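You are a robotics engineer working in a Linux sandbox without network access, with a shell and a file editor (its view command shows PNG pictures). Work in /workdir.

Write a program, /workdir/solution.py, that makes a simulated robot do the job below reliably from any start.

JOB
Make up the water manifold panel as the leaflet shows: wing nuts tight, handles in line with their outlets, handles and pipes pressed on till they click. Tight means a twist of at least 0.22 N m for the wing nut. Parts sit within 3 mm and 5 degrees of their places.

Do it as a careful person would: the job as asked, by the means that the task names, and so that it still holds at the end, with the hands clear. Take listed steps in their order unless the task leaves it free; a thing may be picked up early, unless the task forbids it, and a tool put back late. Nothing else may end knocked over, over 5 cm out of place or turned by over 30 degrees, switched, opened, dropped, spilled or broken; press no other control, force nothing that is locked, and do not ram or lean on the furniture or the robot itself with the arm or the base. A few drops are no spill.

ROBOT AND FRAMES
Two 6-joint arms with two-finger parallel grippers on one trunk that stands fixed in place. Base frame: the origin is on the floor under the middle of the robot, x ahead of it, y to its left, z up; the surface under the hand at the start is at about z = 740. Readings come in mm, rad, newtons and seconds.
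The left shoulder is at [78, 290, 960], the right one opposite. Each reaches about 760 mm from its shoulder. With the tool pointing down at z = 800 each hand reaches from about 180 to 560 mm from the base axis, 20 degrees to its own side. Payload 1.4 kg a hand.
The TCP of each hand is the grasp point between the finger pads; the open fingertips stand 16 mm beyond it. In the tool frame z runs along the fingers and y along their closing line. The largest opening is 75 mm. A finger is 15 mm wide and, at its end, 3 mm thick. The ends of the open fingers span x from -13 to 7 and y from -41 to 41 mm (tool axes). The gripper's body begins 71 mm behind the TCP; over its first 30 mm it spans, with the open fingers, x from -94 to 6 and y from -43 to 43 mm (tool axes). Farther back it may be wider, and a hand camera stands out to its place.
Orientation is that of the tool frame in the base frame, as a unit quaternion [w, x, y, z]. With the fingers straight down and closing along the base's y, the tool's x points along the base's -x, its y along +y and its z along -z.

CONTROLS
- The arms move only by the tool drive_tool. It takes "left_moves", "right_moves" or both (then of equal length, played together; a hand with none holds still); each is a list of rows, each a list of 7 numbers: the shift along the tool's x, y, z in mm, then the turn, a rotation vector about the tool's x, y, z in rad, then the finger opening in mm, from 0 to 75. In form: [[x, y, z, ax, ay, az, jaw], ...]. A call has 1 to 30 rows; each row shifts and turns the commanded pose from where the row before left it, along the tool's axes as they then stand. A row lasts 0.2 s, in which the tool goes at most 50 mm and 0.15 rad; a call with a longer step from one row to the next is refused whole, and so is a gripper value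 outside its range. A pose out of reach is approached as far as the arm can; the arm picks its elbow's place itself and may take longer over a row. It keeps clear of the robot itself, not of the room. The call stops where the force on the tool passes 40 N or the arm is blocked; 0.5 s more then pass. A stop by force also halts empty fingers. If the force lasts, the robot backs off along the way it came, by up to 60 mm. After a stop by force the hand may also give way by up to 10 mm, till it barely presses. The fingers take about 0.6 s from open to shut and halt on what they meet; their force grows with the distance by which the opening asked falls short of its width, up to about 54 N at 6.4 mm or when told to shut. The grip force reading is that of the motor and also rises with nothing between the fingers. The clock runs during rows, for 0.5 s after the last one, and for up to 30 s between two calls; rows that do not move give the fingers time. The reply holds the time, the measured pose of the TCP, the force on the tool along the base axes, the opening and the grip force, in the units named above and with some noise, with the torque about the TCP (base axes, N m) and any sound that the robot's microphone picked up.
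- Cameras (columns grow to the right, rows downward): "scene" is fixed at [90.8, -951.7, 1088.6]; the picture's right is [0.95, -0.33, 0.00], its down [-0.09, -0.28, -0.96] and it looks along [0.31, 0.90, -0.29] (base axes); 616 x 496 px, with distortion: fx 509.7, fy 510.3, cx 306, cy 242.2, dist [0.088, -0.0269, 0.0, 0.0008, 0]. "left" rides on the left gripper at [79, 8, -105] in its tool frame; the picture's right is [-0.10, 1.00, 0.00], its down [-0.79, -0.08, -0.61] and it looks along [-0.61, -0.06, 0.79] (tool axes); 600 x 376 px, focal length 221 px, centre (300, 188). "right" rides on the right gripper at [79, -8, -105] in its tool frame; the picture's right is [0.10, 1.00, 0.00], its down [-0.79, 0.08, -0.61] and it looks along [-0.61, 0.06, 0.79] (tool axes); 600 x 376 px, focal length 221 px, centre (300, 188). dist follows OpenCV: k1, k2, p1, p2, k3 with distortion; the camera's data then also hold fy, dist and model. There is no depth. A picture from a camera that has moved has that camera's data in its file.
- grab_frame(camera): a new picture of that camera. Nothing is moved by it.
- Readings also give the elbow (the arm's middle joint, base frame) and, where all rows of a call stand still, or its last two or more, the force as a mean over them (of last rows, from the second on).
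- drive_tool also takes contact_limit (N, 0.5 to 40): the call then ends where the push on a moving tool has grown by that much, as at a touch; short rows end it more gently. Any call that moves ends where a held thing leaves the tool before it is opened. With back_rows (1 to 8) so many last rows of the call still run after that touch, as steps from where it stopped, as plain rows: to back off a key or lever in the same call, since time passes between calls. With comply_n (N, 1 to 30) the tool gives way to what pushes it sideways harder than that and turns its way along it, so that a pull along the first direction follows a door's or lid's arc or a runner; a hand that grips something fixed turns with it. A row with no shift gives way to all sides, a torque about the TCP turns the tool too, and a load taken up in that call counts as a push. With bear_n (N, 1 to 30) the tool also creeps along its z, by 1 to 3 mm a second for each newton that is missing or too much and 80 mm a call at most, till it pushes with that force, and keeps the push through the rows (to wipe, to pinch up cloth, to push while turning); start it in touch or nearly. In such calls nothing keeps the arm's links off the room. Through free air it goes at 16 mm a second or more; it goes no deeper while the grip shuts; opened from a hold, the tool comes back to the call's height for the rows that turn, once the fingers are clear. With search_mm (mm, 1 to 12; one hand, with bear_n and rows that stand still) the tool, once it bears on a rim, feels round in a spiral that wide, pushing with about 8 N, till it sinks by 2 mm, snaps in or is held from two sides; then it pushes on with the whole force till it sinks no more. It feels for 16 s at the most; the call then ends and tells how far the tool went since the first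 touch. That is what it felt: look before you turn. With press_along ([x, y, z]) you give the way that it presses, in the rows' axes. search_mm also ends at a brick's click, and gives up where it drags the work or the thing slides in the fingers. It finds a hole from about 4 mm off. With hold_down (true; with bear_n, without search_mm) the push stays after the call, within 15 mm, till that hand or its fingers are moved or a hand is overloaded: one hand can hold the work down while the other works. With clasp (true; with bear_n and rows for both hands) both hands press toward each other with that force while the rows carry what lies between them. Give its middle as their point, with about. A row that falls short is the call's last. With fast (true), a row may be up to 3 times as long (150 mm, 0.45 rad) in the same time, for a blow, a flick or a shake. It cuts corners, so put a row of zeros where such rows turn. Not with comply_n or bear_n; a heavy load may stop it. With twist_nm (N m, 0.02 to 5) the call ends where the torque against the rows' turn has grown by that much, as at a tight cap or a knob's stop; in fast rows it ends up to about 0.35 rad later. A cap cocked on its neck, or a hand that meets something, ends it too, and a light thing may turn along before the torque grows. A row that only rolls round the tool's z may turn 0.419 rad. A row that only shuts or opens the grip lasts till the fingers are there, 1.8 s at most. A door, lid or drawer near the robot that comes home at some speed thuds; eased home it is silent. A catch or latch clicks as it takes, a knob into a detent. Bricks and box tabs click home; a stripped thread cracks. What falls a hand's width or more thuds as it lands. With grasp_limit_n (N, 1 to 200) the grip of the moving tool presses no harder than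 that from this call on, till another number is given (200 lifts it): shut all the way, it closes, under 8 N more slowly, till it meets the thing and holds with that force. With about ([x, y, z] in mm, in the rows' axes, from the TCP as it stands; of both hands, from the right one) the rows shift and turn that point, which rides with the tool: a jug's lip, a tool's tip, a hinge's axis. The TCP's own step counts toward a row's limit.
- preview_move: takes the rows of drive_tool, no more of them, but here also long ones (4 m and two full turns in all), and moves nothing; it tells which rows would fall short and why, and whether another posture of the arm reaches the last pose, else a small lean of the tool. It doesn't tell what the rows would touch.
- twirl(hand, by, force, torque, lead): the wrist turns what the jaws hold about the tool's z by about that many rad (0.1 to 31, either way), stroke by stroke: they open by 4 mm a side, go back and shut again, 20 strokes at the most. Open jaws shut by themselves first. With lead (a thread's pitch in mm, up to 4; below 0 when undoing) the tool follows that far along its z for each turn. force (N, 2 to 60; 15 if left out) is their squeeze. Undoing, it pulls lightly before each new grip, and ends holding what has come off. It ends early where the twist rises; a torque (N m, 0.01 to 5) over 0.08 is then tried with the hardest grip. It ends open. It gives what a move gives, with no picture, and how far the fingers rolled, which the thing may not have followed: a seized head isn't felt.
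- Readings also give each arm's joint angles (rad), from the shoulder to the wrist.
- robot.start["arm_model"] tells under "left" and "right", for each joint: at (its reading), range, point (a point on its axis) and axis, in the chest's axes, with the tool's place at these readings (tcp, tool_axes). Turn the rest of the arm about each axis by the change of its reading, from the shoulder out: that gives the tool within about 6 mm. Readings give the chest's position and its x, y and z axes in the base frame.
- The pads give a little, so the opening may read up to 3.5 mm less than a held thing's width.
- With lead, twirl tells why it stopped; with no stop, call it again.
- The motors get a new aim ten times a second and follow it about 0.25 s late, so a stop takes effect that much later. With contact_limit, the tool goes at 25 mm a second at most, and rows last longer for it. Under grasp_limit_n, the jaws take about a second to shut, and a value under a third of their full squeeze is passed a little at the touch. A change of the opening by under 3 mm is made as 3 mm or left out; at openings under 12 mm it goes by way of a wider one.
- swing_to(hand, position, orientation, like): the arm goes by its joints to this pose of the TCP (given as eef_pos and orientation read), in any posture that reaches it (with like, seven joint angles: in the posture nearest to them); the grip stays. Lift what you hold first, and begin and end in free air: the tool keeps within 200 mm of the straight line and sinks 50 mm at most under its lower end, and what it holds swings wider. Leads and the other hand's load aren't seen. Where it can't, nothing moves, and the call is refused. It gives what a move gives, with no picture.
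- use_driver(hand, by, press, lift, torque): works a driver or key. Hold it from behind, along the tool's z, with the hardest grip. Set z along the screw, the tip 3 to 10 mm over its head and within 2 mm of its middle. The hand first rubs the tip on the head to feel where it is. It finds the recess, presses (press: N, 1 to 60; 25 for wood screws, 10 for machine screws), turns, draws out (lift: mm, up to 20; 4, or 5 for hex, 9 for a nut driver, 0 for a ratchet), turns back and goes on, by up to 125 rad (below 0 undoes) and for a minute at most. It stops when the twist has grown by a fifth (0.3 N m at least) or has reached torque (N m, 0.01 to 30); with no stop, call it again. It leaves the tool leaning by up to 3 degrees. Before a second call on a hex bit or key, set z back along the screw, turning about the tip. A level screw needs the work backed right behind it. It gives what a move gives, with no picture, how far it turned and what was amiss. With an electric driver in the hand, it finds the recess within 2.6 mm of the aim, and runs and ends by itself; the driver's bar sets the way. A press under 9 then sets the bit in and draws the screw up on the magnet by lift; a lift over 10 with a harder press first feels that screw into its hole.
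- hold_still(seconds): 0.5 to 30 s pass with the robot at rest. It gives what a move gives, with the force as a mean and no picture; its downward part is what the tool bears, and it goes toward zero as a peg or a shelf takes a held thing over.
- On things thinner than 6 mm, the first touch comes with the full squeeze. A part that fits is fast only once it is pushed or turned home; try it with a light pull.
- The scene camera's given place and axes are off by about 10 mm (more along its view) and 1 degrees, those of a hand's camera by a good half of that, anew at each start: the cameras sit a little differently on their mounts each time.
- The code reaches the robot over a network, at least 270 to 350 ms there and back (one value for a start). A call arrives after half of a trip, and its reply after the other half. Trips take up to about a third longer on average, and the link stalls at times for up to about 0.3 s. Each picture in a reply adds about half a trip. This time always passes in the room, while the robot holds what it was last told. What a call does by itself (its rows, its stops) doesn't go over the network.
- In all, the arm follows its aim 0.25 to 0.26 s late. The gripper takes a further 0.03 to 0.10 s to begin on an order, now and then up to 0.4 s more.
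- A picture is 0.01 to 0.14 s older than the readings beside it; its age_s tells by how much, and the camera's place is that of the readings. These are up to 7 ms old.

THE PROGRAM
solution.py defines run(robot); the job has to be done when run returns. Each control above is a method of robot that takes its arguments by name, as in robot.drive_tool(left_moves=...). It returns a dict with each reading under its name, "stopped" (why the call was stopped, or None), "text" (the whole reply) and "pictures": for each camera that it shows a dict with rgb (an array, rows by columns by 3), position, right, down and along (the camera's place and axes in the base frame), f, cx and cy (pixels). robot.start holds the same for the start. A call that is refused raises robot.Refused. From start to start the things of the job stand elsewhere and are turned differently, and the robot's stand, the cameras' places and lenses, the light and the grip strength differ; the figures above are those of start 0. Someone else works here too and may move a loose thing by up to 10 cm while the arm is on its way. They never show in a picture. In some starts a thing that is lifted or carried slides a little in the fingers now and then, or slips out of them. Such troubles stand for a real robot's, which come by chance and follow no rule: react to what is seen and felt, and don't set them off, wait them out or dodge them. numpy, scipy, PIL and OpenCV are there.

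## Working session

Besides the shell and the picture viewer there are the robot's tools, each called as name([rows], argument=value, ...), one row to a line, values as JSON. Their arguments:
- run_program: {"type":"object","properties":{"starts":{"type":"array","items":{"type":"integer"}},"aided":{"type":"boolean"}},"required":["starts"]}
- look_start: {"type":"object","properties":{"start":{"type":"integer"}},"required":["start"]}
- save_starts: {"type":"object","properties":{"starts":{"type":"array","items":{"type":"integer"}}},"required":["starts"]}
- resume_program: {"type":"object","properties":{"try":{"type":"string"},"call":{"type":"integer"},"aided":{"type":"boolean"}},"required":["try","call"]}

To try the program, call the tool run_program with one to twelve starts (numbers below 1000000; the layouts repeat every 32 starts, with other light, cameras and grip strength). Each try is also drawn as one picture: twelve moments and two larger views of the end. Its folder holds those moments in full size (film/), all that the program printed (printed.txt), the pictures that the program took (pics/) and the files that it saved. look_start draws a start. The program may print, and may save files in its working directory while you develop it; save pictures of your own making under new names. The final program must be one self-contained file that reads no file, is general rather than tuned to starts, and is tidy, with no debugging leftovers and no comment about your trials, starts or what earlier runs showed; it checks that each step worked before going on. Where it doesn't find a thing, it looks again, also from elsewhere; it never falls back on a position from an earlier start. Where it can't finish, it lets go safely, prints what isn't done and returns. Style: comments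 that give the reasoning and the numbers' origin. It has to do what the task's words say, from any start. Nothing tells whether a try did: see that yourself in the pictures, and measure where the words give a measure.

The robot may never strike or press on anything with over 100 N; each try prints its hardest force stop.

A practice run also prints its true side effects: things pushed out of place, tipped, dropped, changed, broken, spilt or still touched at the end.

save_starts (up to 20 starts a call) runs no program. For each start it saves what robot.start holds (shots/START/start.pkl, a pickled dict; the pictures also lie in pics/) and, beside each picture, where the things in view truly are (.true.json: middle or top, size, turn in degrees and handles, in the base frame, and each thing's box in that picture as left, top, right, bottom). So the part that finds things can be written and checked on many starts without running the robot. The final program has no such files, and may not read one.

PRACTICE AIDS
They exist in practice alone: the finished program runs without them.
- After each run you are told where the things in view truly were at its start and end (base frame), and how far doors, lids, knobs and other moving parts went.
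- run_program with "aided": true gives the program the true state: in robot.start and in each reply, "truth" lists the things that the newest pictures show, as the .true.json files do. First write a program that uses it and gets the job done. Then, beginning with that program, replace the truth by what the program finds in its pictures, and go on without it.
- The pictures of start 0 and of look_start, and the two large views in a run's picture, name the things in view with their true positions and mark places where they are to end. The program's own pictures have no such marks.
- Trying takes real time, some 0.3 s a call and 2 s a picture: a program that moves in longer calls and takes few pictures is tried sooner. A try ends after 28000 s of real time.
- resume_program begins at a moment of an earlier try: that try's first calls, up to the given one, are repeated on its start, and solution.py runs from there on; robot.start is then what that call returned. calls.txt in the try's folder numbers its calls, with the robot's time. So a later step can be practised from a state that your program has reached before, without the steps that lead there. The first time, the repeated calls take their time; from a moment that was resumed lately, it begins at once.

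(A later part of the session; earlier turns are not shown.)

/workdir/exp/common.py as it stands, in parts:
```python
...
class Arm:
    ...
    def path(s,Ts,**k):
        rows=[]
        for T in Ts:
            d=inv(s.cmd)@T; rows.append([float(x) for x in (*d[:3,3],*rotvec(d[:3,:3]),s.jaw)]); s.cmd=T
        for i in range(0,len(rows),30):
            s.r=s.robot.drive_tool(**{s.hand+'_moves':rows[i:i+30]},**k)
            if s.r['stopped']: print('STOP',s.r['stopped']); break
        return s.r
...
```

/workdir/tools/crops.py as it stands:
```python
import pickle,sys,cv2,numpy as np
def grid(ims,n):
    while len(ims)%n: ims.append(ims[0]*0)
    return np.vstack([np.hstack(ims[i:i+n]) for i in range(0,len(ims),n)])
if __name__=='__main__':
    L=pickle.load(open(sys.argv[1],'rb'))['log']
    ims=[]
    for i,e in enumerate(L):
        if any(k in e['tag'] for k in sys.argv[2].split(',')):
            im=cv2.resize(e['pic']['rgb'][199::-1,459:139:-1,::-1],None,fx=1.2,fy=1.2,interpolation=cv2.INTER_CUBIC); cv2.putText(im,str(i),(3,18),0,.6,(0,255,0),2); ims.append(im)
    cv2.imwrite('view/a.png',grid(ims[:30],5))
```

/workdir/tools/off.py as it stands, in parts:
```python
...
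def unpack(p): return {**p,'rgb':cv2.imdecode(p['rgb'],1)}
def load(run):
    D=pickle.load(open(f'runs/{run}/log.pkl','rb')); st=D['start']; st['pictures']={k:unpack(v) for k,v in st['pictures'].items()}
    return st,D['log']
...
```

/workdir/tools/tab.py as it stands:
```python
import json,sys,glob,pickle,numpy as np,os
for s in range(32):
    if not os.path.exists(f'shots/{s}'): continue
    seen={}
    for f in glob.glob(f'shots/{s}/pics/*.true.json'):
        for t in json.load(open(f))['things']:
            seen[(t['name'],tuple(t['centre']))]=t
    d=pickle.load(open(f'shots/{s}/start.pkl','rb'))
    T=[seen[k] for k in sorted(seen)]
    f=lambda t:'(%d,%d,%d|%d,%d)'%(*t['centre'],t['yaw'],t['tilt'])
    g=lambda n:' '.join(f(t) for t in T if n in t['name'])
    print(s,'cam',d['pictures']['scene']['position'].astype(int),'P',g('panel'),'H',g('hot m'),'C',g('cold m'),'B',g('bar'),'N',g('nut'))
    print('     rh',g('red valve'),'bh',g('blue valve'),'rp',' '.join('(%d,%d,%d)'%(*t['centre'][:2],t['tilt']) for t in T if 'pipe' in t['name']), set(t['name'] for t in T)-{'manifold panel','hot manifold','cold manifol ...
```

```bash
cd /workdir && cat exp/common.py exp/collect.py tools/off.py tools/refine.py; python3 tools/tab.py | head -80
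```

```text
import time, pickle, cv2
def pack(p): return {**p,'rgb':cv2.imencode('.webp',p['rgb'],[cv2.IMWRITE_WEBP_QUALITY,101])[1]}
HULL=np.array([[x,y,16] for x in(-13,7) for y in(-41,41)]+[[x,y,z] for x in(-94,6) for y in(-55,55) for z in(-71,-101)]+[[95,y,z] for y in(-25,25) for z in(-90,-125)]+[[-150,0,-160]],float)
def tool(az,lean,roll=0):
    "fingers lean toward azimuth az by lean; yaw of the hand = az+roll"
    return rot(UP*az)@rot([0,-lean,0])@rot(UP*roll)@DOWN
class Arm:
    def __init__(s,robot,hand,log):
        s.robot,s.hand,s.log=robot,hand,log; st=robot.start
        s.chain=Chain(st,hand); s.cmd=read_pose(st,hand); s.jaw=75.; s.r=st
        p=st['pictures'][hand]; s.mount=inv(s.cmd)@pose(np.array([p['right'],p['down'],p['along']]).T,p['position'])
    @property
    def T(s): return read_pose(s.r,s.hand)
    def path(s,Ts,**k):
        rows=[]
        for T in Ts:
            d=inv(s.cmd)@T; rows.append([float(x) for x in (*d[:3,3],*rotvec(d[:3,:3]),s.jaw)]); s.cmd=T
        for i in range(0,len(rows),30):
            s.r=s.robot.drive_tool(**{s.hand+'_moves':rows[i:i+30]},**k)
            if s.r['stopped']: print('STOP',s.r['stopped']); break
        return s.r
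    def joint(s,T):
        a,b=s.chain.ik(s.cmd)[0],s.chain.ik(T)[0]
        for n in range(1,200):
            Ts=s.chain.fk(np.linspace(a,b,n+1)); Ts[-1]=T
            if all(np.linalg.norm(d[:3,3])<45 and np.linalg.norm(rotvec(d[:3,:3]))<.14 for d in (inv(Ts[i])@Ts[i+1] for i in range(n))): break
        return list(Ts[1:])
    def line(s,B,step=30,turn=.12,**k):
        A=s.cmd; rv=rotvec(A[:3,:3].T@B[:3,:3]); d=B[:3,3]-A[:3,3]
        n=int(max(1,np.ceil(np.linalg.norm(d)/step),np.ceil(np.linalg.norm(rv)/turn)))
        return s.path([pose(A[:3,:3]@rot(rv*i/n),A[:3,3]+d*i/n) for i in range(1,n+1)]+[B]*k.pop('rest',4),**k)
    def snap(s,tag='',cam=None):
        g=s.robot.grab_frame(camera=cam or s.hand)
        s.log.append(dict(hand=s.hand,cam=cam or s.hand,tag=tag,r={k:v for k,v in s.r.items() if k not in('pictures','text')},pic=pack(g['pictures'][cam or s.hand]),cmd=s.cmd,truth=g.get('truth')))
def low(T): return (HULL@T[:3,:3].T+T[:3,3])[:,2].min()
def run(robot):
    log=[]; rng=np.random.default_rng(1); tr=robot.start['truth']
    arms={h:Arm(robot,h,log) for h in('left','right')}
    P=np.array([t['centre'] for t in tr if 'panel' in t['name']][0])
    def views(a,c,n,dist,zmin,tag,ok=lambda T:True,top=.8):
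        L=[]
        for _ in range(200000):
            R=tool(rng.uniform(-np.pi,np.pi),rng.uniform(0,top),rng.uniform(-np.pi,np.pi))
            ray=unit([(rng.uniform(200,400)-300)/221,(rng.uniform(50,130)-188)/221,1])
            p=c-R@(a.mount[:3,:3]@ray*rng.uniform(*dist)+a.mount[:3,3]); T=pose(R,p)
            if low(T)>zmin and p[0]>230 and (HULL@R.T+p)[:,0].min()>170 and (HULL@R.T+p)[:,0].max()<P[0]+240 and ok(T) and a.chain.ik(T)[1]>.12: L.append(T)
            if len(L)==n: break
        print(tag,len(L))
        while L:
            q=a.chain.ik(a.cmd)[0]; T=L.pop(int(np.argmin([np.linalg.norm(a.chain.ik(t)[0]-q) for t in L])))
            Ts=a.joint(T); 
            lo=min(low(t) for t in Ts)
            if lo<zmin-8:
                k=np.sin(np.linspace(0,np.pi,len(Ts)+1)[1:]); Ts=[pose(t[:3,:3],t[:3,3]+UP*(zmin-lo)*kk) for t,kk in zip(Ts,k)]
                if a.chain.ik(np.array(Ts))[1].min()<0: continue
            old=a.cmd
            try: a.path(Ts+[T]*5)
            except robot.Refused as e: print(e); a.cmd=old; continue
            e=np.linalg.norm(a.T[:3,3]-T[:3,3])
            if e>10: print('off',e); a.cmd=a.T
            a.snap(tag)
    big=abs(P[1]+133)<1 and abs(P[0]-440)<1
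    for h in('left','right'):
        a=arms[h]; side=1 if h=='left' else -1; a.path(a.joint(pose(tool(side*.6,.1),[270,side*450,990])))
    for h in('right','left'):
        a=arms[h]; side=1 if h=='left' else -1
        a.path(a.joint(pose(tool(0,.1),[300,P[1]+side*150,990]))); a.path([a.cmd]*5); a.snap('first')
        for j in(50,25,0) if big else (0,): a.jaw=j; a.path([a.cmd]); a.snap('jaw')
        views(a,P-[0,0,20],10 if big else 6,(220,380),868,'panel')
        for t in tr:
            c=np.array(t['centre'])
            if 'panel' in t['name'] or 'pipe' in t['name']: continue
            if (c[1]-P[1])*side>0: views(a,c,(8 if big else 3) if 'manifold' in t['name'] else 2,(150,260),868,t['name'])
        if big and h=='right':
            for k in(1,-1): views(a,P+[0,85*k,0],5,(130,220),865,'saddle')
        a.path(a.joint(pose(tool(side*.6,.1),[270,side*450,990])))
    if big:
        a,b=arms['left'],arms['right']; b.jaw=40
        for roll in(-1.2,0,1.2,1.9):
            b.path(b.joint(pose(tool(.5,.2,roll),[380,-90,920]))); b.path([b.cmd]*5); b.snap('held')
            views(a,b.T[:3,3]+[0,0,30],4,(180,240),868,'gripper',lambda T:(HULL@T[:3,:3].T+T[:3,3])[:,1].min()>10,1.4)
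            for e in log[-4:]: e['other']=log[-5]['pic']
    pickle.dump(dict(log=log,start={**robot.start,'pictures':{k:pack(v) for k,v in robot.start['pictures'].items()}}),open('log.pkl','wb'))
import sys,pickle,time,os
os.chdir('/workdir'); sys.path.insert(0,'tools')
for f in ('head','kin','solid','shapes','world','find'): exec(compile(open(f'src/{f}.py').read(),f'src/{f}.py','exec'))
from crops import grid
np.set_printoptions(suppress=True,linewidth=200,precision=3)
def unpack(p): return {**p,'rgb':cv2.imdecode(p['rgb'],1)}
def load(run):
    D=pickle.load(open(f'runs/{run}/log.pkl','rb')); st=D['start']; st['pictures']={k:unpack(v) for k,v in st['pictures'].items()}
    return st,D['log']
def overlay(w,v,s=3,things=None,crop=None):
    things=things or [t for t in w.things() if t.name!='palm']
    e=Edges(v,things,[t for t in w.things() if t not in things],3); im=cv2.resize(v.rgb[...,::-1],None,fx=s,fy=s,interpolation=cv2.INTER_CUBIC)
    im=(255*(im/255)**.75).astype('u1')
    if len(e.uv):
        o,sc=e.pick(np.zeros(len(e.uv)),np.ones(len(e.uv)))
        for u,a,b in zip(e.uv,o,sc): cv2.circle(im,tuple(((u+.5)*s).astype(int)),0 if s<3 else 1,(255,0,255) if abs(a)>1 else (0,255,0) if b>.3 else (0,255,255),-1)
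    if crop: im=im[crop[1]*s:crop[3]*s,crop[0]*s:crop[2]*s]
    return im[::-1,::-1].copy()
def replay(run,verbose=True,each=None,fingers=False):
    st,L=load(run); w=World(); limbs={h:Limb(w,st,h) for h in('left','right')}
    panel=Thing(w,'panel',panel_shape()); tray=Thing(w,'tray',tray_shape()); Z=lambda a:rot(UP*np.radians(a)); big=[panel]; rest=[]
    for t in st['truth']:
        n,p,y=t['name'],np.array(t['centre']),t['yaw']; col=RED if 'red' in n or 'hot' in n else BLUE
        if 'panel' in n: P=pose(Z(y+90),[*p[:2],772]); rest.append((tray,pose(Z(y+90),[*p[:2],754])))
        elif 'manifold' in n: k=1 if col==RED else -1; R=Z(y+90*k); rest.append((Thing(w,n,manifold_shape(col)),pose(R,[*(p-R@[36*k,6.3,0])[:2],773])))
        elif 'bar' in n: rest.append((Thing(w,n,bar_shape()),pose(Z(y+90),[*p[:2],754])))
        elif 'handle' in n and t['tilt'] in(0,180): R=Z(y+90)@rot([np.radians(t['tilt']),0,0]); rest.append((Thing(w,n,handle_shape(col)),pose(R,p-R@[0,0,9])))
        elif 'nut' in n and t['tilt'] in(0,90): R=Z(y)@rot([np.radians(t['tilt']),0,0]); rest.append((Thing(w,n,nut_shape()),pose(R,p-R@[0,0,10])))
    for s,col in((1,BLUE),(-1,RED)):
        for x,y in RACK: rest.append((Thing(w,'pipe',pipe_shape(col)),P@pose(None,[x,s*y,-18])))
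    V=[]; seen=set()
    for i,e in enumerate(L):
        a=limbs[e['hand']]
        for h,b in limbs.items(): b.set(np.array(e['r'][h+'_joint angles'])[Chain.REAL],e['r'][h+'_opening'])
        if 'other' in e: b=limbs['right']; b.set(View(b,unpack(e['other'])).q)
        v=View(a,unpack(e['pic'])); a.set(v.q); a.age(); t0=time.time(); s=find_strips(v)
        if not s and e['hand'] not in seen: continue
        seen.add(e['hand'])
        if panel.local is None:
            d=s[0]-s[1]; panel.put(pose(rot(UP*np.arctan2(d[1],d[0])),(s[0]+s[1])/2-UP*4),spread(UP,.2,.001,40,.1))
        elif s and e['tag'] in('first','panel'): pin(w,v,panel,[[108.2,0,4],[-108.2,0,4]],s,4)
        rep=w.fit(v,[t for t in w.things() if t.name not in('palm',) and (fingers or t.name!='finger')],rounds=4)
        if len(V)==3:
            for t,T in rest: t.put(panel.T@inv(P)@T,spread(T[2,:3],.03,.002,2,.3))
        V.append(v); w.even_out(v)
        if verbose: print(i,e['hand'],e['tag'],bool(s),'%.2fs'%(time.time()-t0),' '.join('%s %.2f'%(t.name[:5],q) for t,(q,n) in rep.items() if n>60 and t.name[:3] in('pan','tra','hot','col','fin')))
        if each: each(i,e,w,v,rep)
    return w,limbs,panel,rest,P
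if __name__=='__main__':
    w,limbs,panel,rest,P=replay(sys.argv[1])
    for a in limbs.values(): print(a.error.reshape(5,6))
    for t,T in rest: d=inv(panel.T@inv(P)@T)@t.T; print(t.name,d[:3,3].round(1),np.degrees(rotvec(d[:3,:3])).round(1))
import sys; sys.path.insert(0,'tools')
from off import *
import off
from scipy.spatial import cKDTree
PAR=pickle.load(open('par.pkl','rb')) if os.path.exists('par.pkl') else {}
def v(n,x): return PAR.setdefault(n,float(x))
def tray_shape():
    x,y,rx,ry=v('t.x',164.5),v('t.y',394),v('t.rx',165),v('t.ry',401); w=v('t.bw',18); b=v('t.lip',-1.5)
    parts=[box(MAT,-x,x,-y,y,b,0),box(WOOD,-rx,rx,-ry,ry,-14,b)]
    for s in(1,-1):
        parts.append(box(WOOD,-rx,rx,s*v('t.ri',393.8),s*ry,b,v('t.rh',14)))
        parts+=[box(WOOD,a+v('t.bx',0)-w,a+v('t.bx',0)+w,s*v('t.by',345)-w,s*v('t.by',345)+w,0,v('t.bh',20)) for a,_ in RACK]
    return Shape(parts)
F0=FINGER.copy()
def finger_shape(side):
    F=[[v(f'f{i}.{j}',x) if (j>0 or i in(0,4)) else x for j,x in enumerate(r)] for i,r in enumerate(F0)]
    rings=[[(x,side*y,z) for x,y in((x0,y0),(x1,y0),(x1,y1),(x0,y1))] for z,x0,x1,y0,y1 in F]
    return Shape([Solid(HAND,a,b) for a,b in zip(rings,rings[1:])])
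def handle_shape(colour):
    L,a,b,w=v('h.L',19.7),v('h.z0',4.6),v('h.z1',16.3),v('h.w',4.6); c=1.2
    return Shape([rod(colour,2,(0,0),v('h.r',8),0,v('h.h',17.6)),prism(colour,1,[(c-L,a),(L-c,a),(L,a+c),(L,b-c),(L-c,b),(c-L,b),(-L,b-c),(-L,a+c)],-w,w),rod(HOLE,2,(0,0),v('h.hr',4.4),-.05,1,sides=12)])
def nut_shape():
    wing=np.array([(v(f'n.a{i}',a),v(f'n.b{i}',b)) for i,(a,b) in enumerate([(6.6,2.4),(12.1,4.1),(18.9,12),(17.9,19.9),(12.1,19.9),(6,10.8)])]); w=v('n.w',1.2)
    return Shape([rod(STEEL,2,(0,0),v('n.r',7.2),0,v('n.h',11),taper=.9)]+[prism(STEEL,1,wing*[k,1],-w,w) for k in(1,-1)])
for f in(tray_shape,finger_shape,handle_shape,nut_shape): setattr(off,f.__name__,f)
def maker(t):
    if t.name=='tray': return 't',tray_shape
    if t.name=='finger': return 'f',lambda:finger_shape(1 if t is t.carrier.fingers[0] else -1)
    if 'handle' in t.name: return 'h',lambda:handle_shape(RED if 'red' in t.name else BLUE)
    if 'nut' in t.name: return 'n',nut_shape
    return None,None
tray_shape();finger_shape(1);handle_shape(1);nut_shape(); names=list(PAR); N=len(names)
H=np.zeros((N,N)); B=np.zeros(N); ims=[]; Q={}
for run in sys.argv[2:]:
    der={}; acc={}
    def each(i,e,w,vw,rep):
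        for t,(q,n) in rep.items():
            if n>60: Q.setdefault(t.name,[]).append(q)
        if i<8: return
        if e['tag']=='gripper' and i in(73,80,83,84) or e['tag']=='jaw' and i>20: ims.append(overlay(w,vw,2,crop=(150,0,450,300)))
        T=[t for t in w.things() if maker(t)[0]]; R=float(sys.argv[1]); ed=Edges(vw,T,[t for t in w.things() if t not in T],R*1.5)
        o,sc=ed.pick(np.zeros(len(ed.uv)),np.full(len(ed.uv),R)); W=ed.weight*sc/(1+(2*o/R)**2)
        for k in np.unique(ed.which):
            t=T[k]; p,f=maker(t); m=ed.which==k
            if t not in der:
                D=np.zeros((N,len(t.shape.edges),3))
                for j,n in enumerate(names):
                    if n[0]==p: PAR[n]+=1e-7; x=f().edges[:,0]; PAR[n]-=1e-7; D[j]=(x-t.shape.edges[:,0])*1e7
                der[t]=D,cKDTree(t.shape.edges[:,0])
            D,tree=der[t]; idx=tree.query(carry(inv(t.T),ed.points[m]))[1]
            J=np.einsum('jnc,nc->nj',D[:,idx],ed.J[m,3:]@t.T[:3,:3]); J=np.c_[J,ed.J[m]@adjoint(t.T)*(p!='f')]; ww=W[m]*(5 if p=='f' and t.carrier is not vw.limb else 1)
            a=acc.setdefault(t,[np.zeros((N+6,N+6)),np.zeros(N+6)]); a[0]+=J.T@(J*ww[:,None]); a[1]+=J.T@(ww*o[m])
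    replay(run,False,each,fingers=os.environ.get('FING'))
    for h,b in acc.values():
        K=h[:N,N:]@np.linalg.inv(h[N:,N:]+np.diag([1e3]*3+[10]*3)); H+=h[:N,:N]-K@h[N:,:N]; B+=b[:N]-K@b[N:]
x=np.linalg.solve(H+np.eye(N)*3,B)*1.4
for n,d in zip(names,x): PAR[n]+=d
pickle.dump(PAR,open('par.pkl','wb'))
print({n:round(float(a),1) for n,a in PAR.items() if n[0]!='f'}); print(np.array([[PAR.get(f'f{i}.{j}',x) for j,x in enumerate(r)] for i,r in enumerate(F0)]).round(1).tolist())
print({n:round(float(np.median(q)),2) for n,q in Q.items()})
if ims: cv2.imwrite('view/a.png',grid(ims,3))
0 cam [  90 -951 1088] P (440,-133,796|-90,0) H (482,-356,779|-180,0) C (480,89,779|0,0) B (377,196,760|0,0) (379,-464,760|0,0) N (326,-352,761|35,90) (328,210,761|30,90)
     rh (236,-397,749|44,180) (288,-493,763|-154,0) (331,-436,763|102,0) bh (264,206,748|44,88) (265,-8,748|0,87) rp (564,212,0) (446,-478,0) (506,-478,0) (566,-478,0) 
1 cam [ -20 1183 1226] P (499,-229,796|-89,0) H (544,-452,779|-179,0) C (537,-6,779|1,0) B (433,100,760|1,0) (533,-544,760|-89,0) N (370,124,764|-89,0) (441,-555,761|-127,90)
     rh (318,-339,748|156,87) (355,-420,763|156,0) (397,-493,763|-163,0) bh (323,-62,748|23,88) (368,4,763|-89,0) rp (620,117,0) (509,-574,0) (569,-573,0) (629,-573,0) 
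2 cam [ 184  652 1095] P (379,-256,796|-91,0) H (464,-526,779|0,3) C (423,-34,779|-1,0) B (321,75,760|-1,0) (501,-437,760|-95,0) N (218,-296,761|-60,90) (267,113,761|58,90)
     rh (218,-224,763|19,0) (313,-491,763|18,0) (336,-425,763|127,0) bh (254,-19,763|-91,0) (262,-79,763|100,0) rp (508,88,0) (380,-601,0) (440,-602,0) (500,-602,0) 
3 cam [  -88 -1079  1104] P (393,-240,796|-90,0) H (434,-463,779|180,0) C (434,-18,779|0,0) B (331,-570,760|0,0) (332,90,760|0,0) N (266,123,761|-127,90) (449,-549,761|-22,90)
     rh (274,-543,763|109,0) (283,-450,763|157,0) (308,-649,749|101,0) bh (232,-264,763|41,0) (282,5,763|-162,0) rp (519,105,0) (398,-585,0) (458,-585,0) (518,-585,0) 
4 cam [ 351  770 1141] P (484,-126,796|-89,0) H (530,-348,779|-179,0) C (521,97,779|1,0) B (416,202,760|1,0) (429,-458,760|1,0) N (353,226,764|-89,0) (492,-508,764|-163,0)
     rh (326,-424,763|134,0) (361,-364,763|-89,0) (661,-144,754|-119,28) bh (321,-175,763|-85,0) (329,-41,763|-7,0) rp (603,221,0) (496,-471,0) (556,-470,0) (616,-469,0) 
5 cam [ -33 -888 1305] P (509,-185,796|96,0) H (534,-398,779|-178,0) C (522,47,779|2,0) B (416,151,760|2,0) (484,-560,760|92,0) N (352,175,764|-88,0) (360,-510,761|-45,90)
     rh (304,-365,748|104,89) (364,-360,763|-88,0) (417,-504,763|106,0) bh (329,-212,763|23,0) (379,6,763|6,0) rp (603,172,0) (502,-521,0) (562,-520,0) (622,-518,0) 
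6 cam [ 192  -92 1838] P (391,-104,796|-88,0) H (441,-325,779|-178,0) C (424,120,779|2,0) B (252,237,760|58,0) (342,-436,760|2,0) N (300,-487,761|-139,90) (481,211,761|-166,90)
     rh (208,-175,749|-157,0) (222,-409,748|-173,87) (472,-481,763|-73,0) bh (201,-131,748|-97,87) (224,126,763|10,0) rp (503,245,0) (410,-449,0) (470,-447,0) (530,-444,0) 
7 cam [  -6 -981 1134] P (451,-210,796|-88,0) H (500,-431,779|-178,0) C (484,14,779|2,0) B (377,118,760|2,0) (401,-542,760|2,0) N (290,-562,752|83,52) (343,145,761|-97,90)
     rh (266,-211,748|130,89) (290,-294,763|102,0) (302,-464,763|-129,0) bh (257,162,753|-178,104) (262,-92,748|85,89) rp (564,139,0) (468,-554,0) (528,-552,0) (588,-550,0) 
8 cam [  -4  977 1346] P (547,-95,796|-89,0) H (592,-317,779|-179,0) C (584,128,779|1,0) B (479,234,760|1,0) (491,-426,760|1,0) N (416,257,764|-89,0) (561,-402,761|171,90)
     rh (357,-202,749|33,180) (358,-360,748|149,89) (406,-319,763|-78,0) bh (389,31,763|-172,0) (415,137,763|-89,0) rp (666,252,0) (558,-440,0) (618,-439,0) (678,-438,0) 
9 cam [ -80  968 1298] P (504,-108,796|-88,0) H (552,-329,779|-178,0) C (537,116,779|2,0) B (431,220,760|2,0) (453,-440,760|2,0) N (390,-467,764|-88,0) (391,228,761|116,90)
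     rh (324,-238,748|-139,87) (357,-333,763|38,0) (509,-488,763|-89,0) bh (334,115,763|-59,0) (370,68,763|-88,0) rp (617,241,0) (520,-452,0) (580,-450,0) (640,-448,0) 
10 cam [  20 1433 1372] P (436,-122,796|-91,0) H (474,-345,779|179,0) C (480,100,779|-1,0) B (370,-451,760|-1,0) (378,209,760|-1,0) N (261,-290,750|99,78) (338,221,761|-115,90)
     rh (305,-355,763|-91,0) (321,-300,763|-62,0) (454,-424,763|90,0) bh (250,-204,749|-4,0) (262,209,748|-20,87) rp (565,222,0) (437,-467,0) (497,-468,0) (557,-468,0) 
11 cam [   73 -1703  1335] P (489,-181,796|-90,0) H (530,-404,779|180,0) C (531,41,779|0,0) B (426,-511,760|0,0) (428,149,760|0,0) N (312,-345,750|138,78) (365,174,764|-90,0)
     rh (310,-463,748|-1,87) (365,-504,763|-118,0) (377,-352,763|118,0) bh (313,-82,748|102,89) (326,50,763|52,0) rp (615,163,0) (493,-526,0) (553,-527,0) (613,-527,0) 
12 cam [-199 -826 1263] P (509,-264,796|-87,0) H (560,-484,779|-177,0) C (540,-39,779|3,0) B (432,63,760|3,0) (468,-606,760|43,0) N (368,85,764|-87,0) (400,-624,764|-87,0)
     rh (336,-452,748|129,89) (349,-593,758|106,46) (392,-504,763|-87,0) bh (344,-133,763|157,0) (346,-27,763|0,0) rp (619,87,0) (529,-608,0) (589,-605,0) (649,-603,0) 
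13 cam [  -40 -1286  1253] P (538,-225,796|-90,0) H (579,-448,779|-180,0) C (578,-2,779|0,0) B (475,105,760|0,0) (477,-555,760|0,0) N (435,129,761|-160,90) (516,-530,761|174,90)
     rh (362,-320,755|-120,28) (378,-481,763|-76,0) (418,-444,763|96,0) bh (364,-247,758|82,42) (376,-10,763|-97,0) rp (662,120,0) (544,-570,0) (604,-570,0) (664,-570,0) 
15 cam [ -125 -1525  1640] P (543,-153,796|-92,0) H (546,-370,779|-178,0) C (534,76,779|2,0) B (428,180,760|2,0) (446,-480,760|2,0) N (357,183,761|-57,90) (373,-432,761|7,90)
     rh (371,-372,763|71,0) (526,-455,763|80,0) (550,-515,763|92,0) bh (352,-122,763|130,0) (387,67,763|6,0) rp (615,200,0) (514,-493,0) (574,-491,0) (634,-490,0) 
16 cam [  65 -925 1202] P (391,-97,796|-90,0) H (431,-320,779|180,0) C (434,125,779|0,0) B (327,-427,760|0,0) (331,233,760|0,0) N (268,258,764|-90,0) (272,-420,761|14,90)
     rh (231,-253,763|165,0) (258,-309,763|-47,0) (261,-387,763|-90,0) bh (209,-40,748|141,87) (232,100,763|155,0) rp (518,247,0) (394,-442,0) (454,-443,0) (514,-443,0) 
17 cam [  213 -1015  1208] P (449,-202,796|-88,0) H (498,-422,779|-178,0) C (481,23,779|2,0) B (373,126,760|2,0) (400,-534,760|2,0) N (330,159,761|-76,90) (341,-577,761|96,90)
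     rh (317,-453,763|-89,0) (328,-387,763|-88,0) (353,-524,763|-65,0) bh (279,-301,758|-77,43) (286,1,763|-66,0) rp (560,148,0) (467,-546,0) (527,-544,0) (587,-541,0) 
18 cam [  57 1161 1302] P (440,-190,796|-90,0) H (481,-413,779|180,0) C (481,33,779|0,0) B (378,-520,760|0,0) (378,140,760|0,0) N (262,-553,748|-132,92) (315,165,764|-90,0)
     rh (290,-472,763|-93,0) (312,-406,763|114,0) (338,-522,763|-39,0) bh (563,190,763|-110,0) (614,-134,758|90,43) rp (565,155,0) (445,-535,0) (505,-535,0) (565,-535,0) 
19 cam [ 348 -910 1108] P (443,-30,796|-93,0) H (531,-263,779|180,0) C (531,183,779|0,0) B (428,-370,760|0,0) (428,290,760|0,0) N (329,-422,761|10,90) (365,315,764|-90,0)
     rh (315,-263,748|102,89) (328,-319,763|-111,0) (529,-342,763|-96,0) bh (337,259,763|-160,0) (345,192,763|-178,0) rp (615,305,0) (495,-385,0) (555,-385,0) (615,-385,0) 
20 cam [ 134  757 1083] P (492,-67,796|-89,0) H (536,-290,779|-179,0) C (531,156,779|1,0) B (427,262,760|1,0) (434,-398,760|1,0) N (371,-424,764|-89,0) (390,275,761|111,90)
     rh (331,-345,763|-170,0) (356,-296,763|-74,0) (366,-249,763|-89,0) bh (315,-108,754|-86,27) (317,62,748|66,88) rp (614,279,0) (501,-412,0) (561,-412,0) (621,-411,0) 
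21 cam [ -42 1405 1553] P (440,-90,796|-90,0) H (481,-313,779|180,0) C (481,133,779|0,0) B (287,-366,760|2,0) (378,240,760|0,0) N (315,265,764|-90,0) (411,-441,761|77,90)
     rh (252,-47,748|-149,87) (282,-207,763|12,0) (328,-331,763|-177,0) bh (287,211,763|68,0) (312,90,763|-90,0) rp (565,255,0) (445,-435,0) (505,-435,0) (565,-435,0) 
22 cam [ 118 -842 1286] P (488,-103,796|-88,0) H (536,-324,779|-178,0) C (522,121,779|2,0) B (437,-435,760|2,0) (445,199,760|90,0) N (342,-440,761|8,90) (369,256,761|-115,90)
     rh (339,-319,763|163,0) (359,-389,763|-12,0) (524,-407,763|-81,0) bh (315,-104,759|94,48) (354,73,763|-88,0) rp (602,246,0) (504,-448,0) (564,-446,0) (624,-444,0) 
23 cam [  -1 -825 1090] P (548,-95,796|-90,0) H (590,-317,779|-180,0) C (587,128,779|0,0) B (483,234,760|0,0) (488,-426,760|0,0) N (405,-443,761|152,90) (412,147,761|130,90)
     rh (408,-374,763|143,0) (421,-331,763|-90,0) (425,-263,763|126,0) bh (357,227,748|-1,87) (383,17,763|1,0) rp (670,251,0) (555,-440,0) (615,-440,0) (675,-439,0) 
24 cam [  136 -1024  1176] P (540,-190,796|-90,0) H (581,-413,779|180,0) C (581,33,779|0,0) B (387,-447,760|-145,0) (478,140,760|0,0) N (413,140,761|-7,90) (471,-562,761|-107,90)
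     rh (356,-288,748|-48,87) (357,-147,749|43,0) (361,-541,749|21,0) bh (376,-58,763|11,0) (423,2,763|-40,0) rp (665,155,0) (545,-535,0) (605,-535,0) (665,-535,0) 
25 cam [ 261  734 1138] P (489,-111,796|-91,0) H (527,-334,779|179,0) C (532,111,779|-1,0) B (423,-440,760|-1,0) (430,220,760|-1,0) N (322,-491,761|24,90) (367,226,761|81,90)
     rh (336,-111,763|177,0) (339,-303,763|178,0) (375,-283,763|-6,0) bh (346,113,763|-39,0) (363,70,763|-91,0) rp (617,233,0) (490,-456,0) (550,-456,0) (610,-457,0) 
26 cam [   62 -1253  1201] P (447,-68,796|-89,0) H (491,-290,779|-179,0) C (484,155,779|1,0) B (379,261,760|1,0) (390,-399,760|1,0) N (327,295,761|-121,90) (508,-441,761|-8,90)
     rh (279,-352,759|-80,48) (327,-251,763|-57,0) (342,-435,763|-53,0) bh (268,64,755|-106,27) (315,165,763|-89,0) rp (566,279,0) (457,-413,0) (517,-412,0) (577,-411,0) 
27 cam [ -95 1026 1172] P (490,-90,796|-90,0) H (531,-313,779|180,0) C (515,116,779|0,0) B (428,-420,760|0,0) (464,239,760|-179,0) N (365,-445,764|-90,0) (365,265,764|-90,0)
     rh (316,-71,758|82,42) (378,-273,763|107,0) (628,-390,763|-86,0) bh (329,70,763|-11,0) (362,145,763|-90,0) rp (615,255,0) (495,-435,0) (555,-435,0) (615,-435,0) 
28 cam [ -216 -1452  1539] P (540,-90,796|-90,0) H (581,-313,779|180,0) C (581,133,779|0,0) B (478,-420,760|0,0) (478,240,760|0,0) N (403,245,761|57,90) (415,-445,764|-90,0)
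     rh (364,-416,757|-87,38) (377,-160,763|-145,0) (414,-334,763|-67,0) bh (412,90,763|-90,0) (416,128,763|106,0) rp (665,255,0) (545,-435,0) (605,-435,0) (665,-435,0) 
29 cam [  103 -1265  1268] P (484,-45,796|-89,0) H (528,-267,779|-179,0) C (523,178,779|1,0) B (419,284,760|1,0) (426,-376,760|1,0) N (331,-426,761|22,90) (356,309,764|-89,0)
     rh (326,-235,763|89,0) (336,-295,763|26,0) (360,-336,763|-89,0) bh (289,5,749|-139,180) (684,319,748|44,87) rp (606,301,0) (493,-390,0) (553,-389,0) (613,-389,0) 
30 cam [ 335  787 1165] P (495,-100,796|-89,0) H (539,-322,779|-179,0) C (532,124,779|1,0) B (427,229,760|1,0) (438,-431,760|1,0) N (348,-459,761|-11,90) (364,253,764|-89,0)
     rh (320,-255,748|123,88) (343,-371,763|-152,0) (518,-407,763|115,0) bh (317,20,748|131,88) (378,111,763|-50,0) rp (614,247,0) (506,-445,0) (566,-444,0) (626,-443,0) 
31 cam [ -117 -1352  1272] P (446,-269,796|-89,0) H (490,-491,779|-179,0) C (484,-46,779|1,0) B (380,60,760|1,0) (389,-600,760|1,0) N (316,84,764|-89,0) (481,-580,761|153,90)
     rh (264,-314,748|-121,89) (285,-430,763|-67,0) (291,-541,763|-59,0) bh (272,138,749|-55,0) (281,-115,763|93,0) rp (566,77,0) (456,-614,0) (516,-613,0) (576,-612,0) 
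```

View /workdir/start0/pics/000_scene.png

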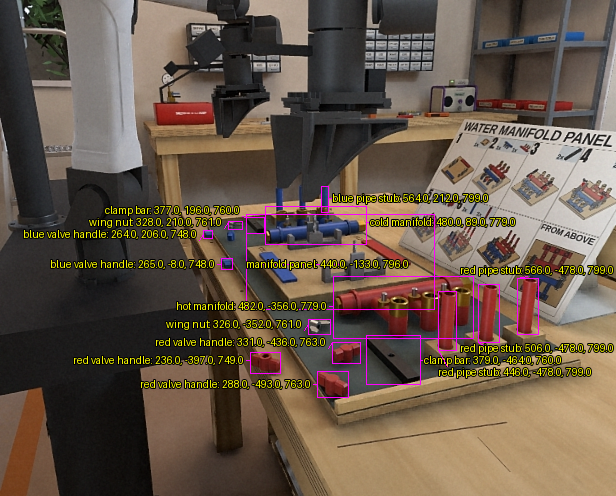

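```bash
cd /workdir && cat > /tmp/g.py <<'E'
import sys; sys.path.insert(0,'/workdir/tools')
from off import *
st,L=load('005_start0')
print([(i,e['tag']) for i,e in enumerate(L) if e['tag'] in('jaw','gripper','held','first')])
ims=[]
for i,e in enumerate(L):
    if e['tag']=='gripper':
        im=unpack(e['pic'])['rgb'][::-1,::-1,::-1]; ims.append((255*(im/255)**.6).astype('u1')[60:,100:500].copy())
cv2.imwrite('view/a.png',grid(ims,4))
E
OMP_NUM_THREADS=1 python3 /tmp/g.py; cat tools/crops.py
```

```text
[(0, 'first'), (1, 'jaw'), (2, 'jaw'), (3, 'jaw'), (42, 'first'), (43, 'jaw'), (44, 'jaw'), (45, 'jaw'), (72, 'held'), (73, 'gripper'), (74, 'gripper'), (75, 'gripper'), (76, 'gripper'), (77, 'held'), (78, 'gripper'), (79, 'gripper'), (80, 'gripper'), (81, 'gripper'), (82, 'held'), (83, 'gripper'), (84, 'gripper'), (85, 'gripper'), (86, 'gripper'), (87, 'held'), (88, 'gripper'), (89, 'gripper'), (90, 'gripper'), (91, 'gripper')]
import pickle,sys,cv2,numpy as np
def grid(ims,n):
    while len(ims)%n: ims.append(ims[0]*0)
    return np.vstack([np.hstack(ims[i:i+n]) for i in range(0,len(ims),n)])
if __name__=='__main__':
    L=pickle.load(open(sys.argv[1],'rb'))['log']
    ims=[]
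    for i,e in enumerate(L):
        if any(k in e['tag'] for k in sys.argv[2].split(',')):
            im=cv2.resize(e['pic']['rgb'][199::-1,459:139:-1,::-1],None,fx=1.2,fy=1.2,interpolation=cv2.INTER_CUBIC); cv2.putText(im,str(i),(3,18),0,.6,(0,255,0),2); ims.append(im)
    cv2.imwrite('view/a.png',grid(ims[:30],5))
```

View /workdir/view/a.png

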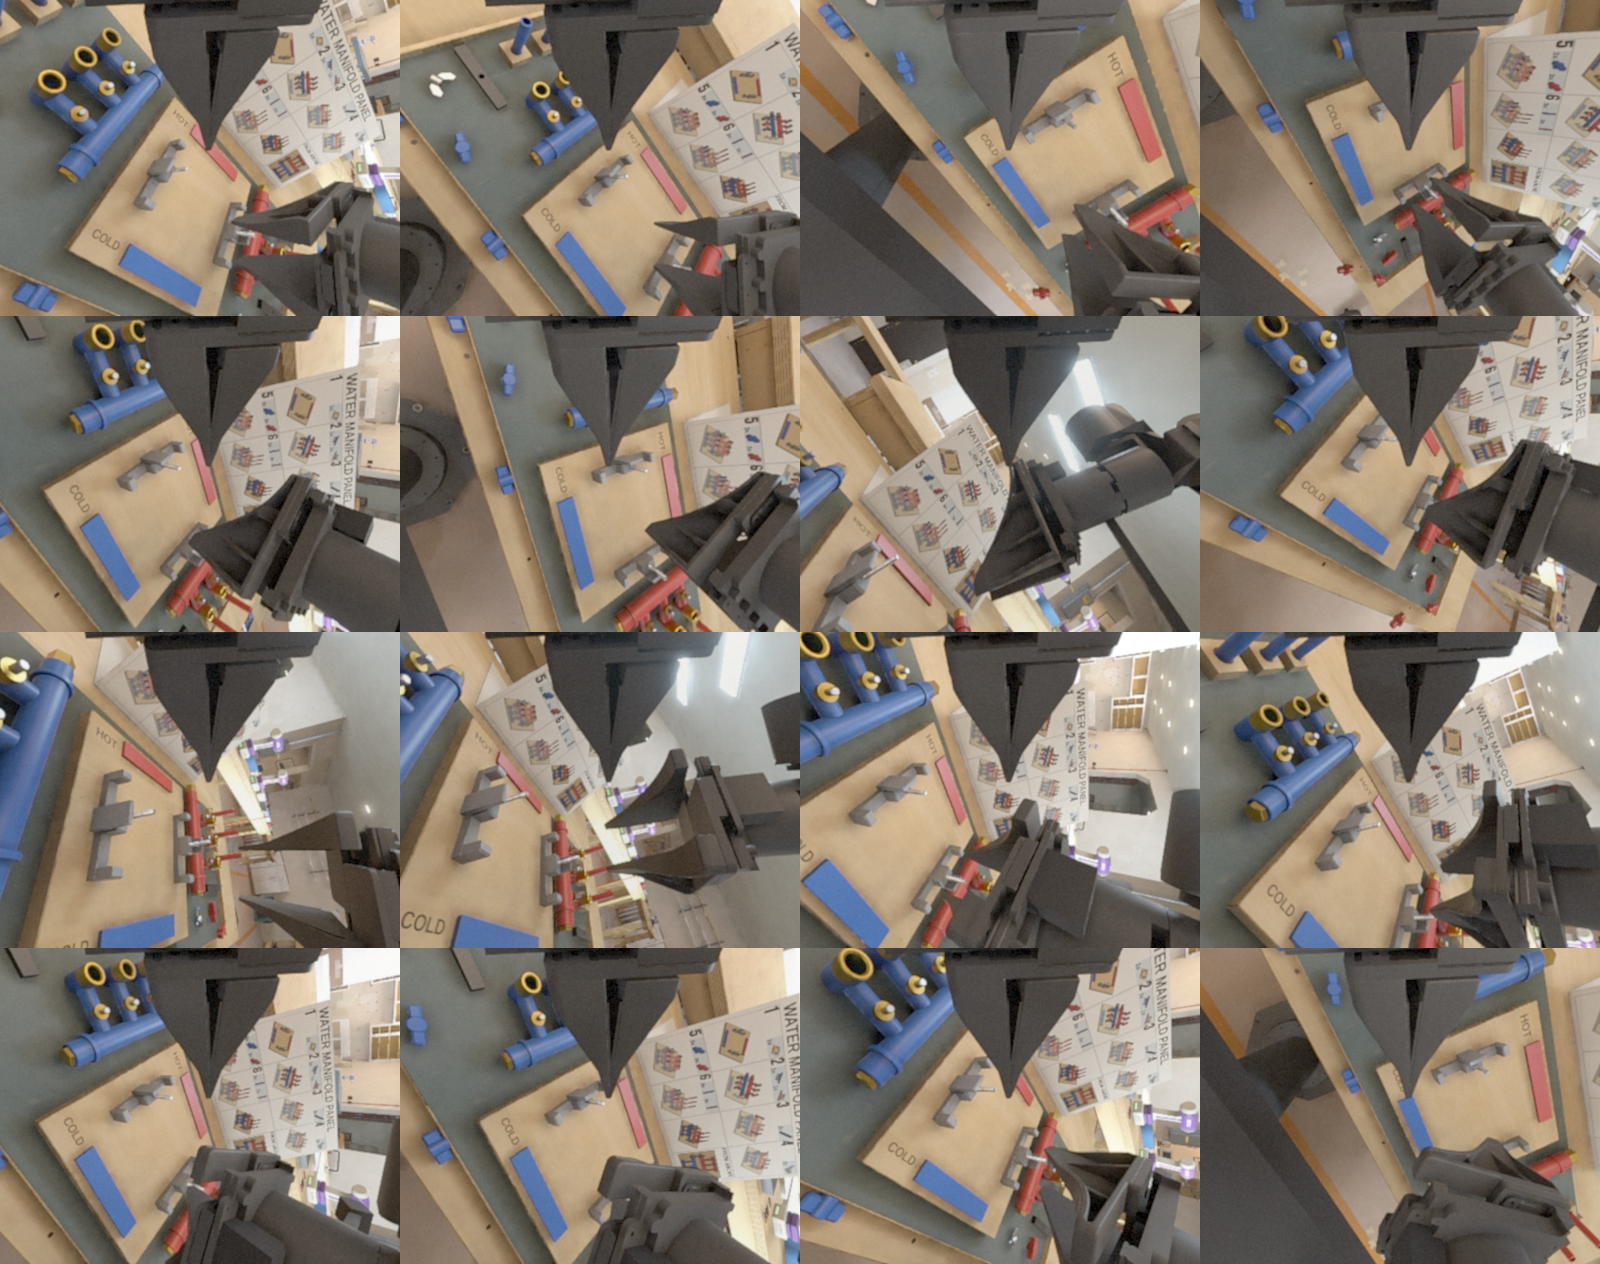

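```bash
cd /workdir && export OMP_NUM_THREADS=1 && time (for R in 2 1.5 1.5; do FING=1 python3 tools/refine.py $R 005_start0 005_start10 | tail -2; done)
```

```text
[[15.7, -3.2, 4.9, 0.9, 1.6], [10.0, -10.5, 6.1, 0.2, 2.4], [-12.0, -28.7, 5.6, 0.8, 7.3], [-40.0, -55.7, 5.0, 1.3, 19.5], [-61.4, -91.3, 5.1, 2.6, 31.5]]
{'finger': 0.38, 'panel': 0.85, 'tray': 0.78, 'hot manifold': 0.72, 'cold manifold': 0.78, 'clamp bar': 0.89, 'wing nut': 0.9, 'pipe': 0.85, 'red valve handle': 0.89, 'blue valve handle': 0.94}
[[15.3, -3.6, 5.0, 0.8, 1.7], [10.0, -10.3, 6.3, 0.1, 2.3], [-12.0, -28.4, 5.6, 0.7, 7.3], [-40.0, -55.8, 4.8, 1.3, 19.5], [-61.3, -91.4, 4.8, 2.7, 31.4]]
{'finger': 0.4, 'panel': 0.84, 'tray': 0.78, 'hot manifold': 0.72, 'cold manifold': 0.76, 'clamp bar': 0.88, 'wing nut': 0.9, 'pipe': 0.83, 'red valve handle': 0.87, 'blue valve handle': 0.93}
[[15.4, -3.9, 5.2, 0.5, 1.7], [10.0, -10.2, 6.4, -0.0, 2.4], [-12.0, -28.6, 5.6, 0.7, 7.2], [-40.0, -56.1, 4.6, 1.3, 19.5], [-61.3, -91.7, 4.6, 2.7, 31.2]]
{'finger': 0.44, 'panel': 0.85, 'tray': 0.8, 'hot manifold': 0.72, 'cold manifold': 0.78, 'clamp bar': 0.89, 'wing nut': 0.91, 'pipe': 0.83, 'red valve handle': 0.87, 'blue valve handle': 0.94}
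real	7m58.338s
user	7m46.656s
sys	0m6.122s
```

View /workdir/view/a.png

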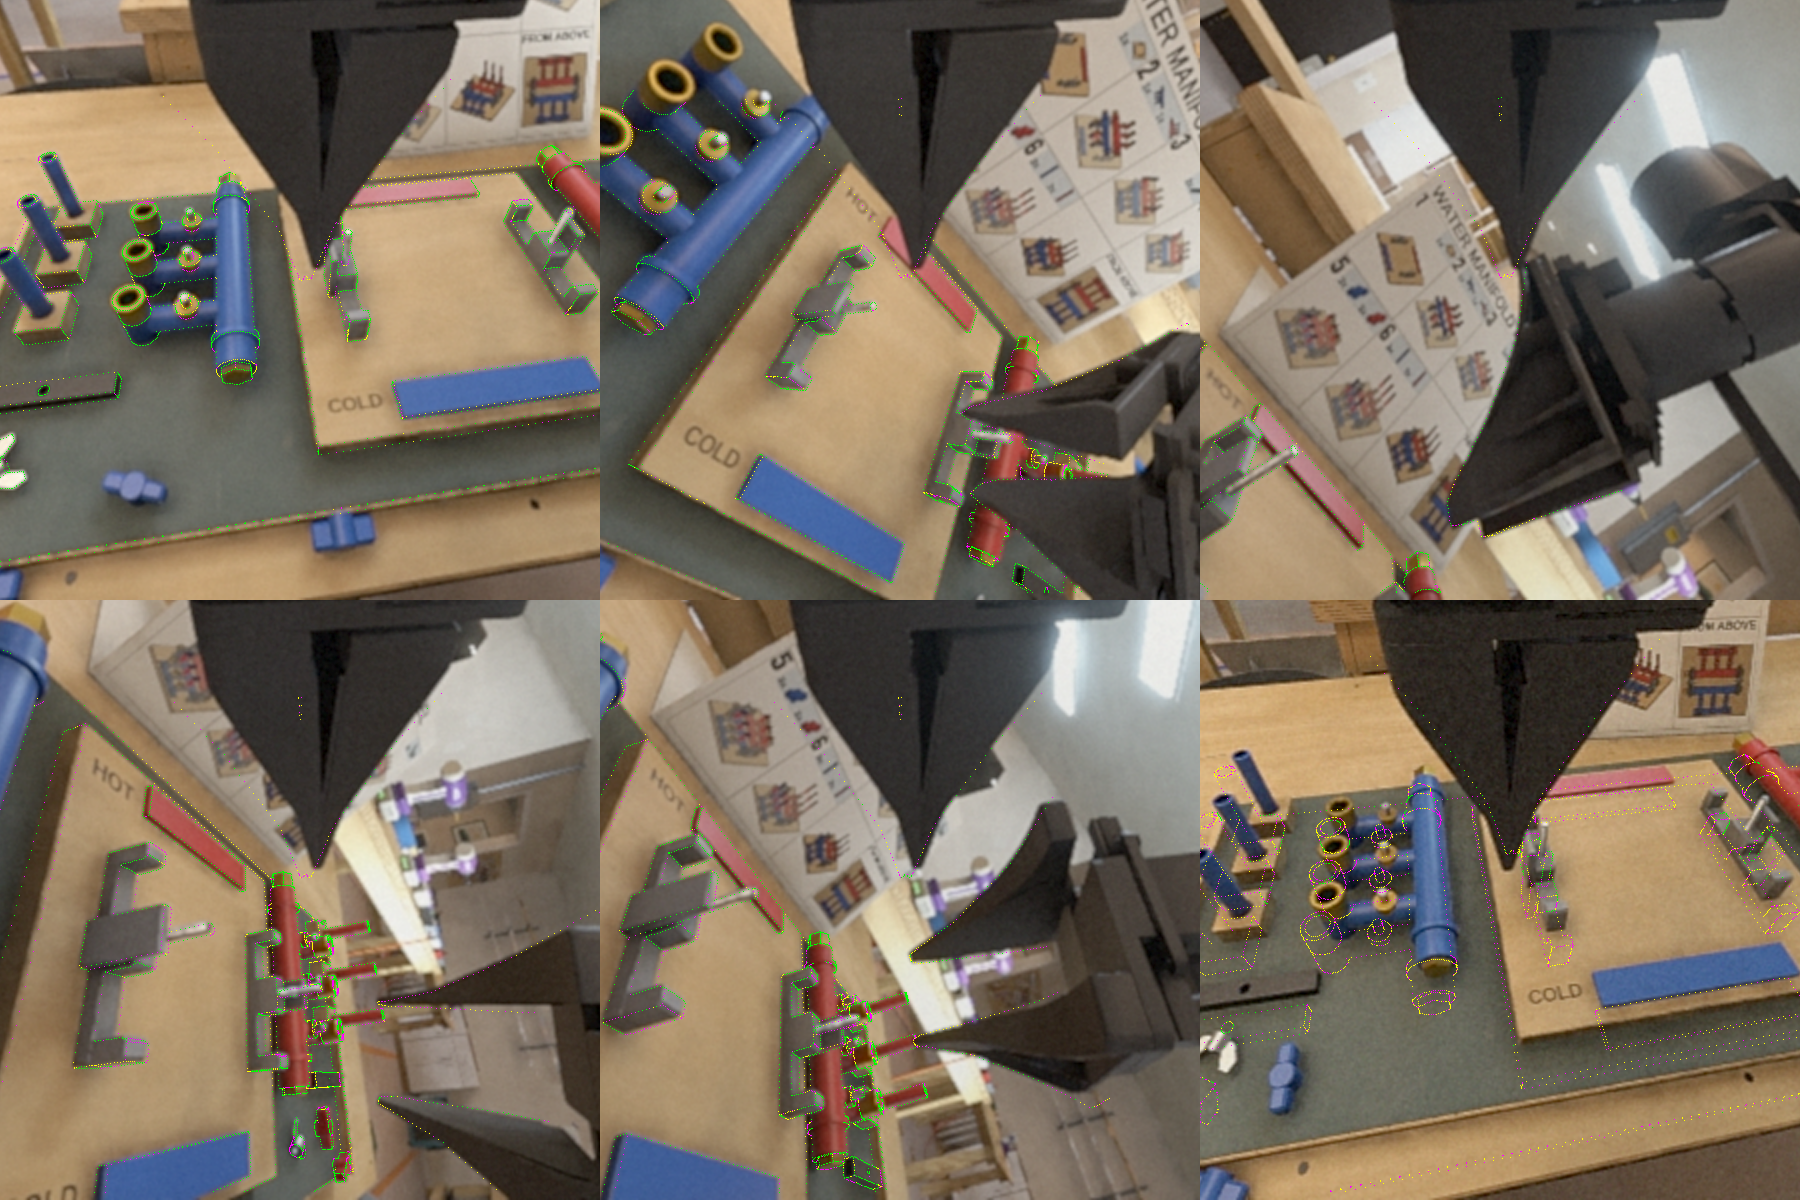

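```bash
cd /workdir
python3 - <<'E'
import cv2,numpy as np,glob
ims=[cv2.resize(cv2.imread(glob.glob(f'shots/{n}/pics/*scene.png')[0]),(616,496)) for n in (6,4,18,29,2,19)]
cv2.imwrite('view/a.png',np.vstack([np.hstack(ims[:3]),np.hstack(ims[3:])]))
E
```

```text
(no output)
```

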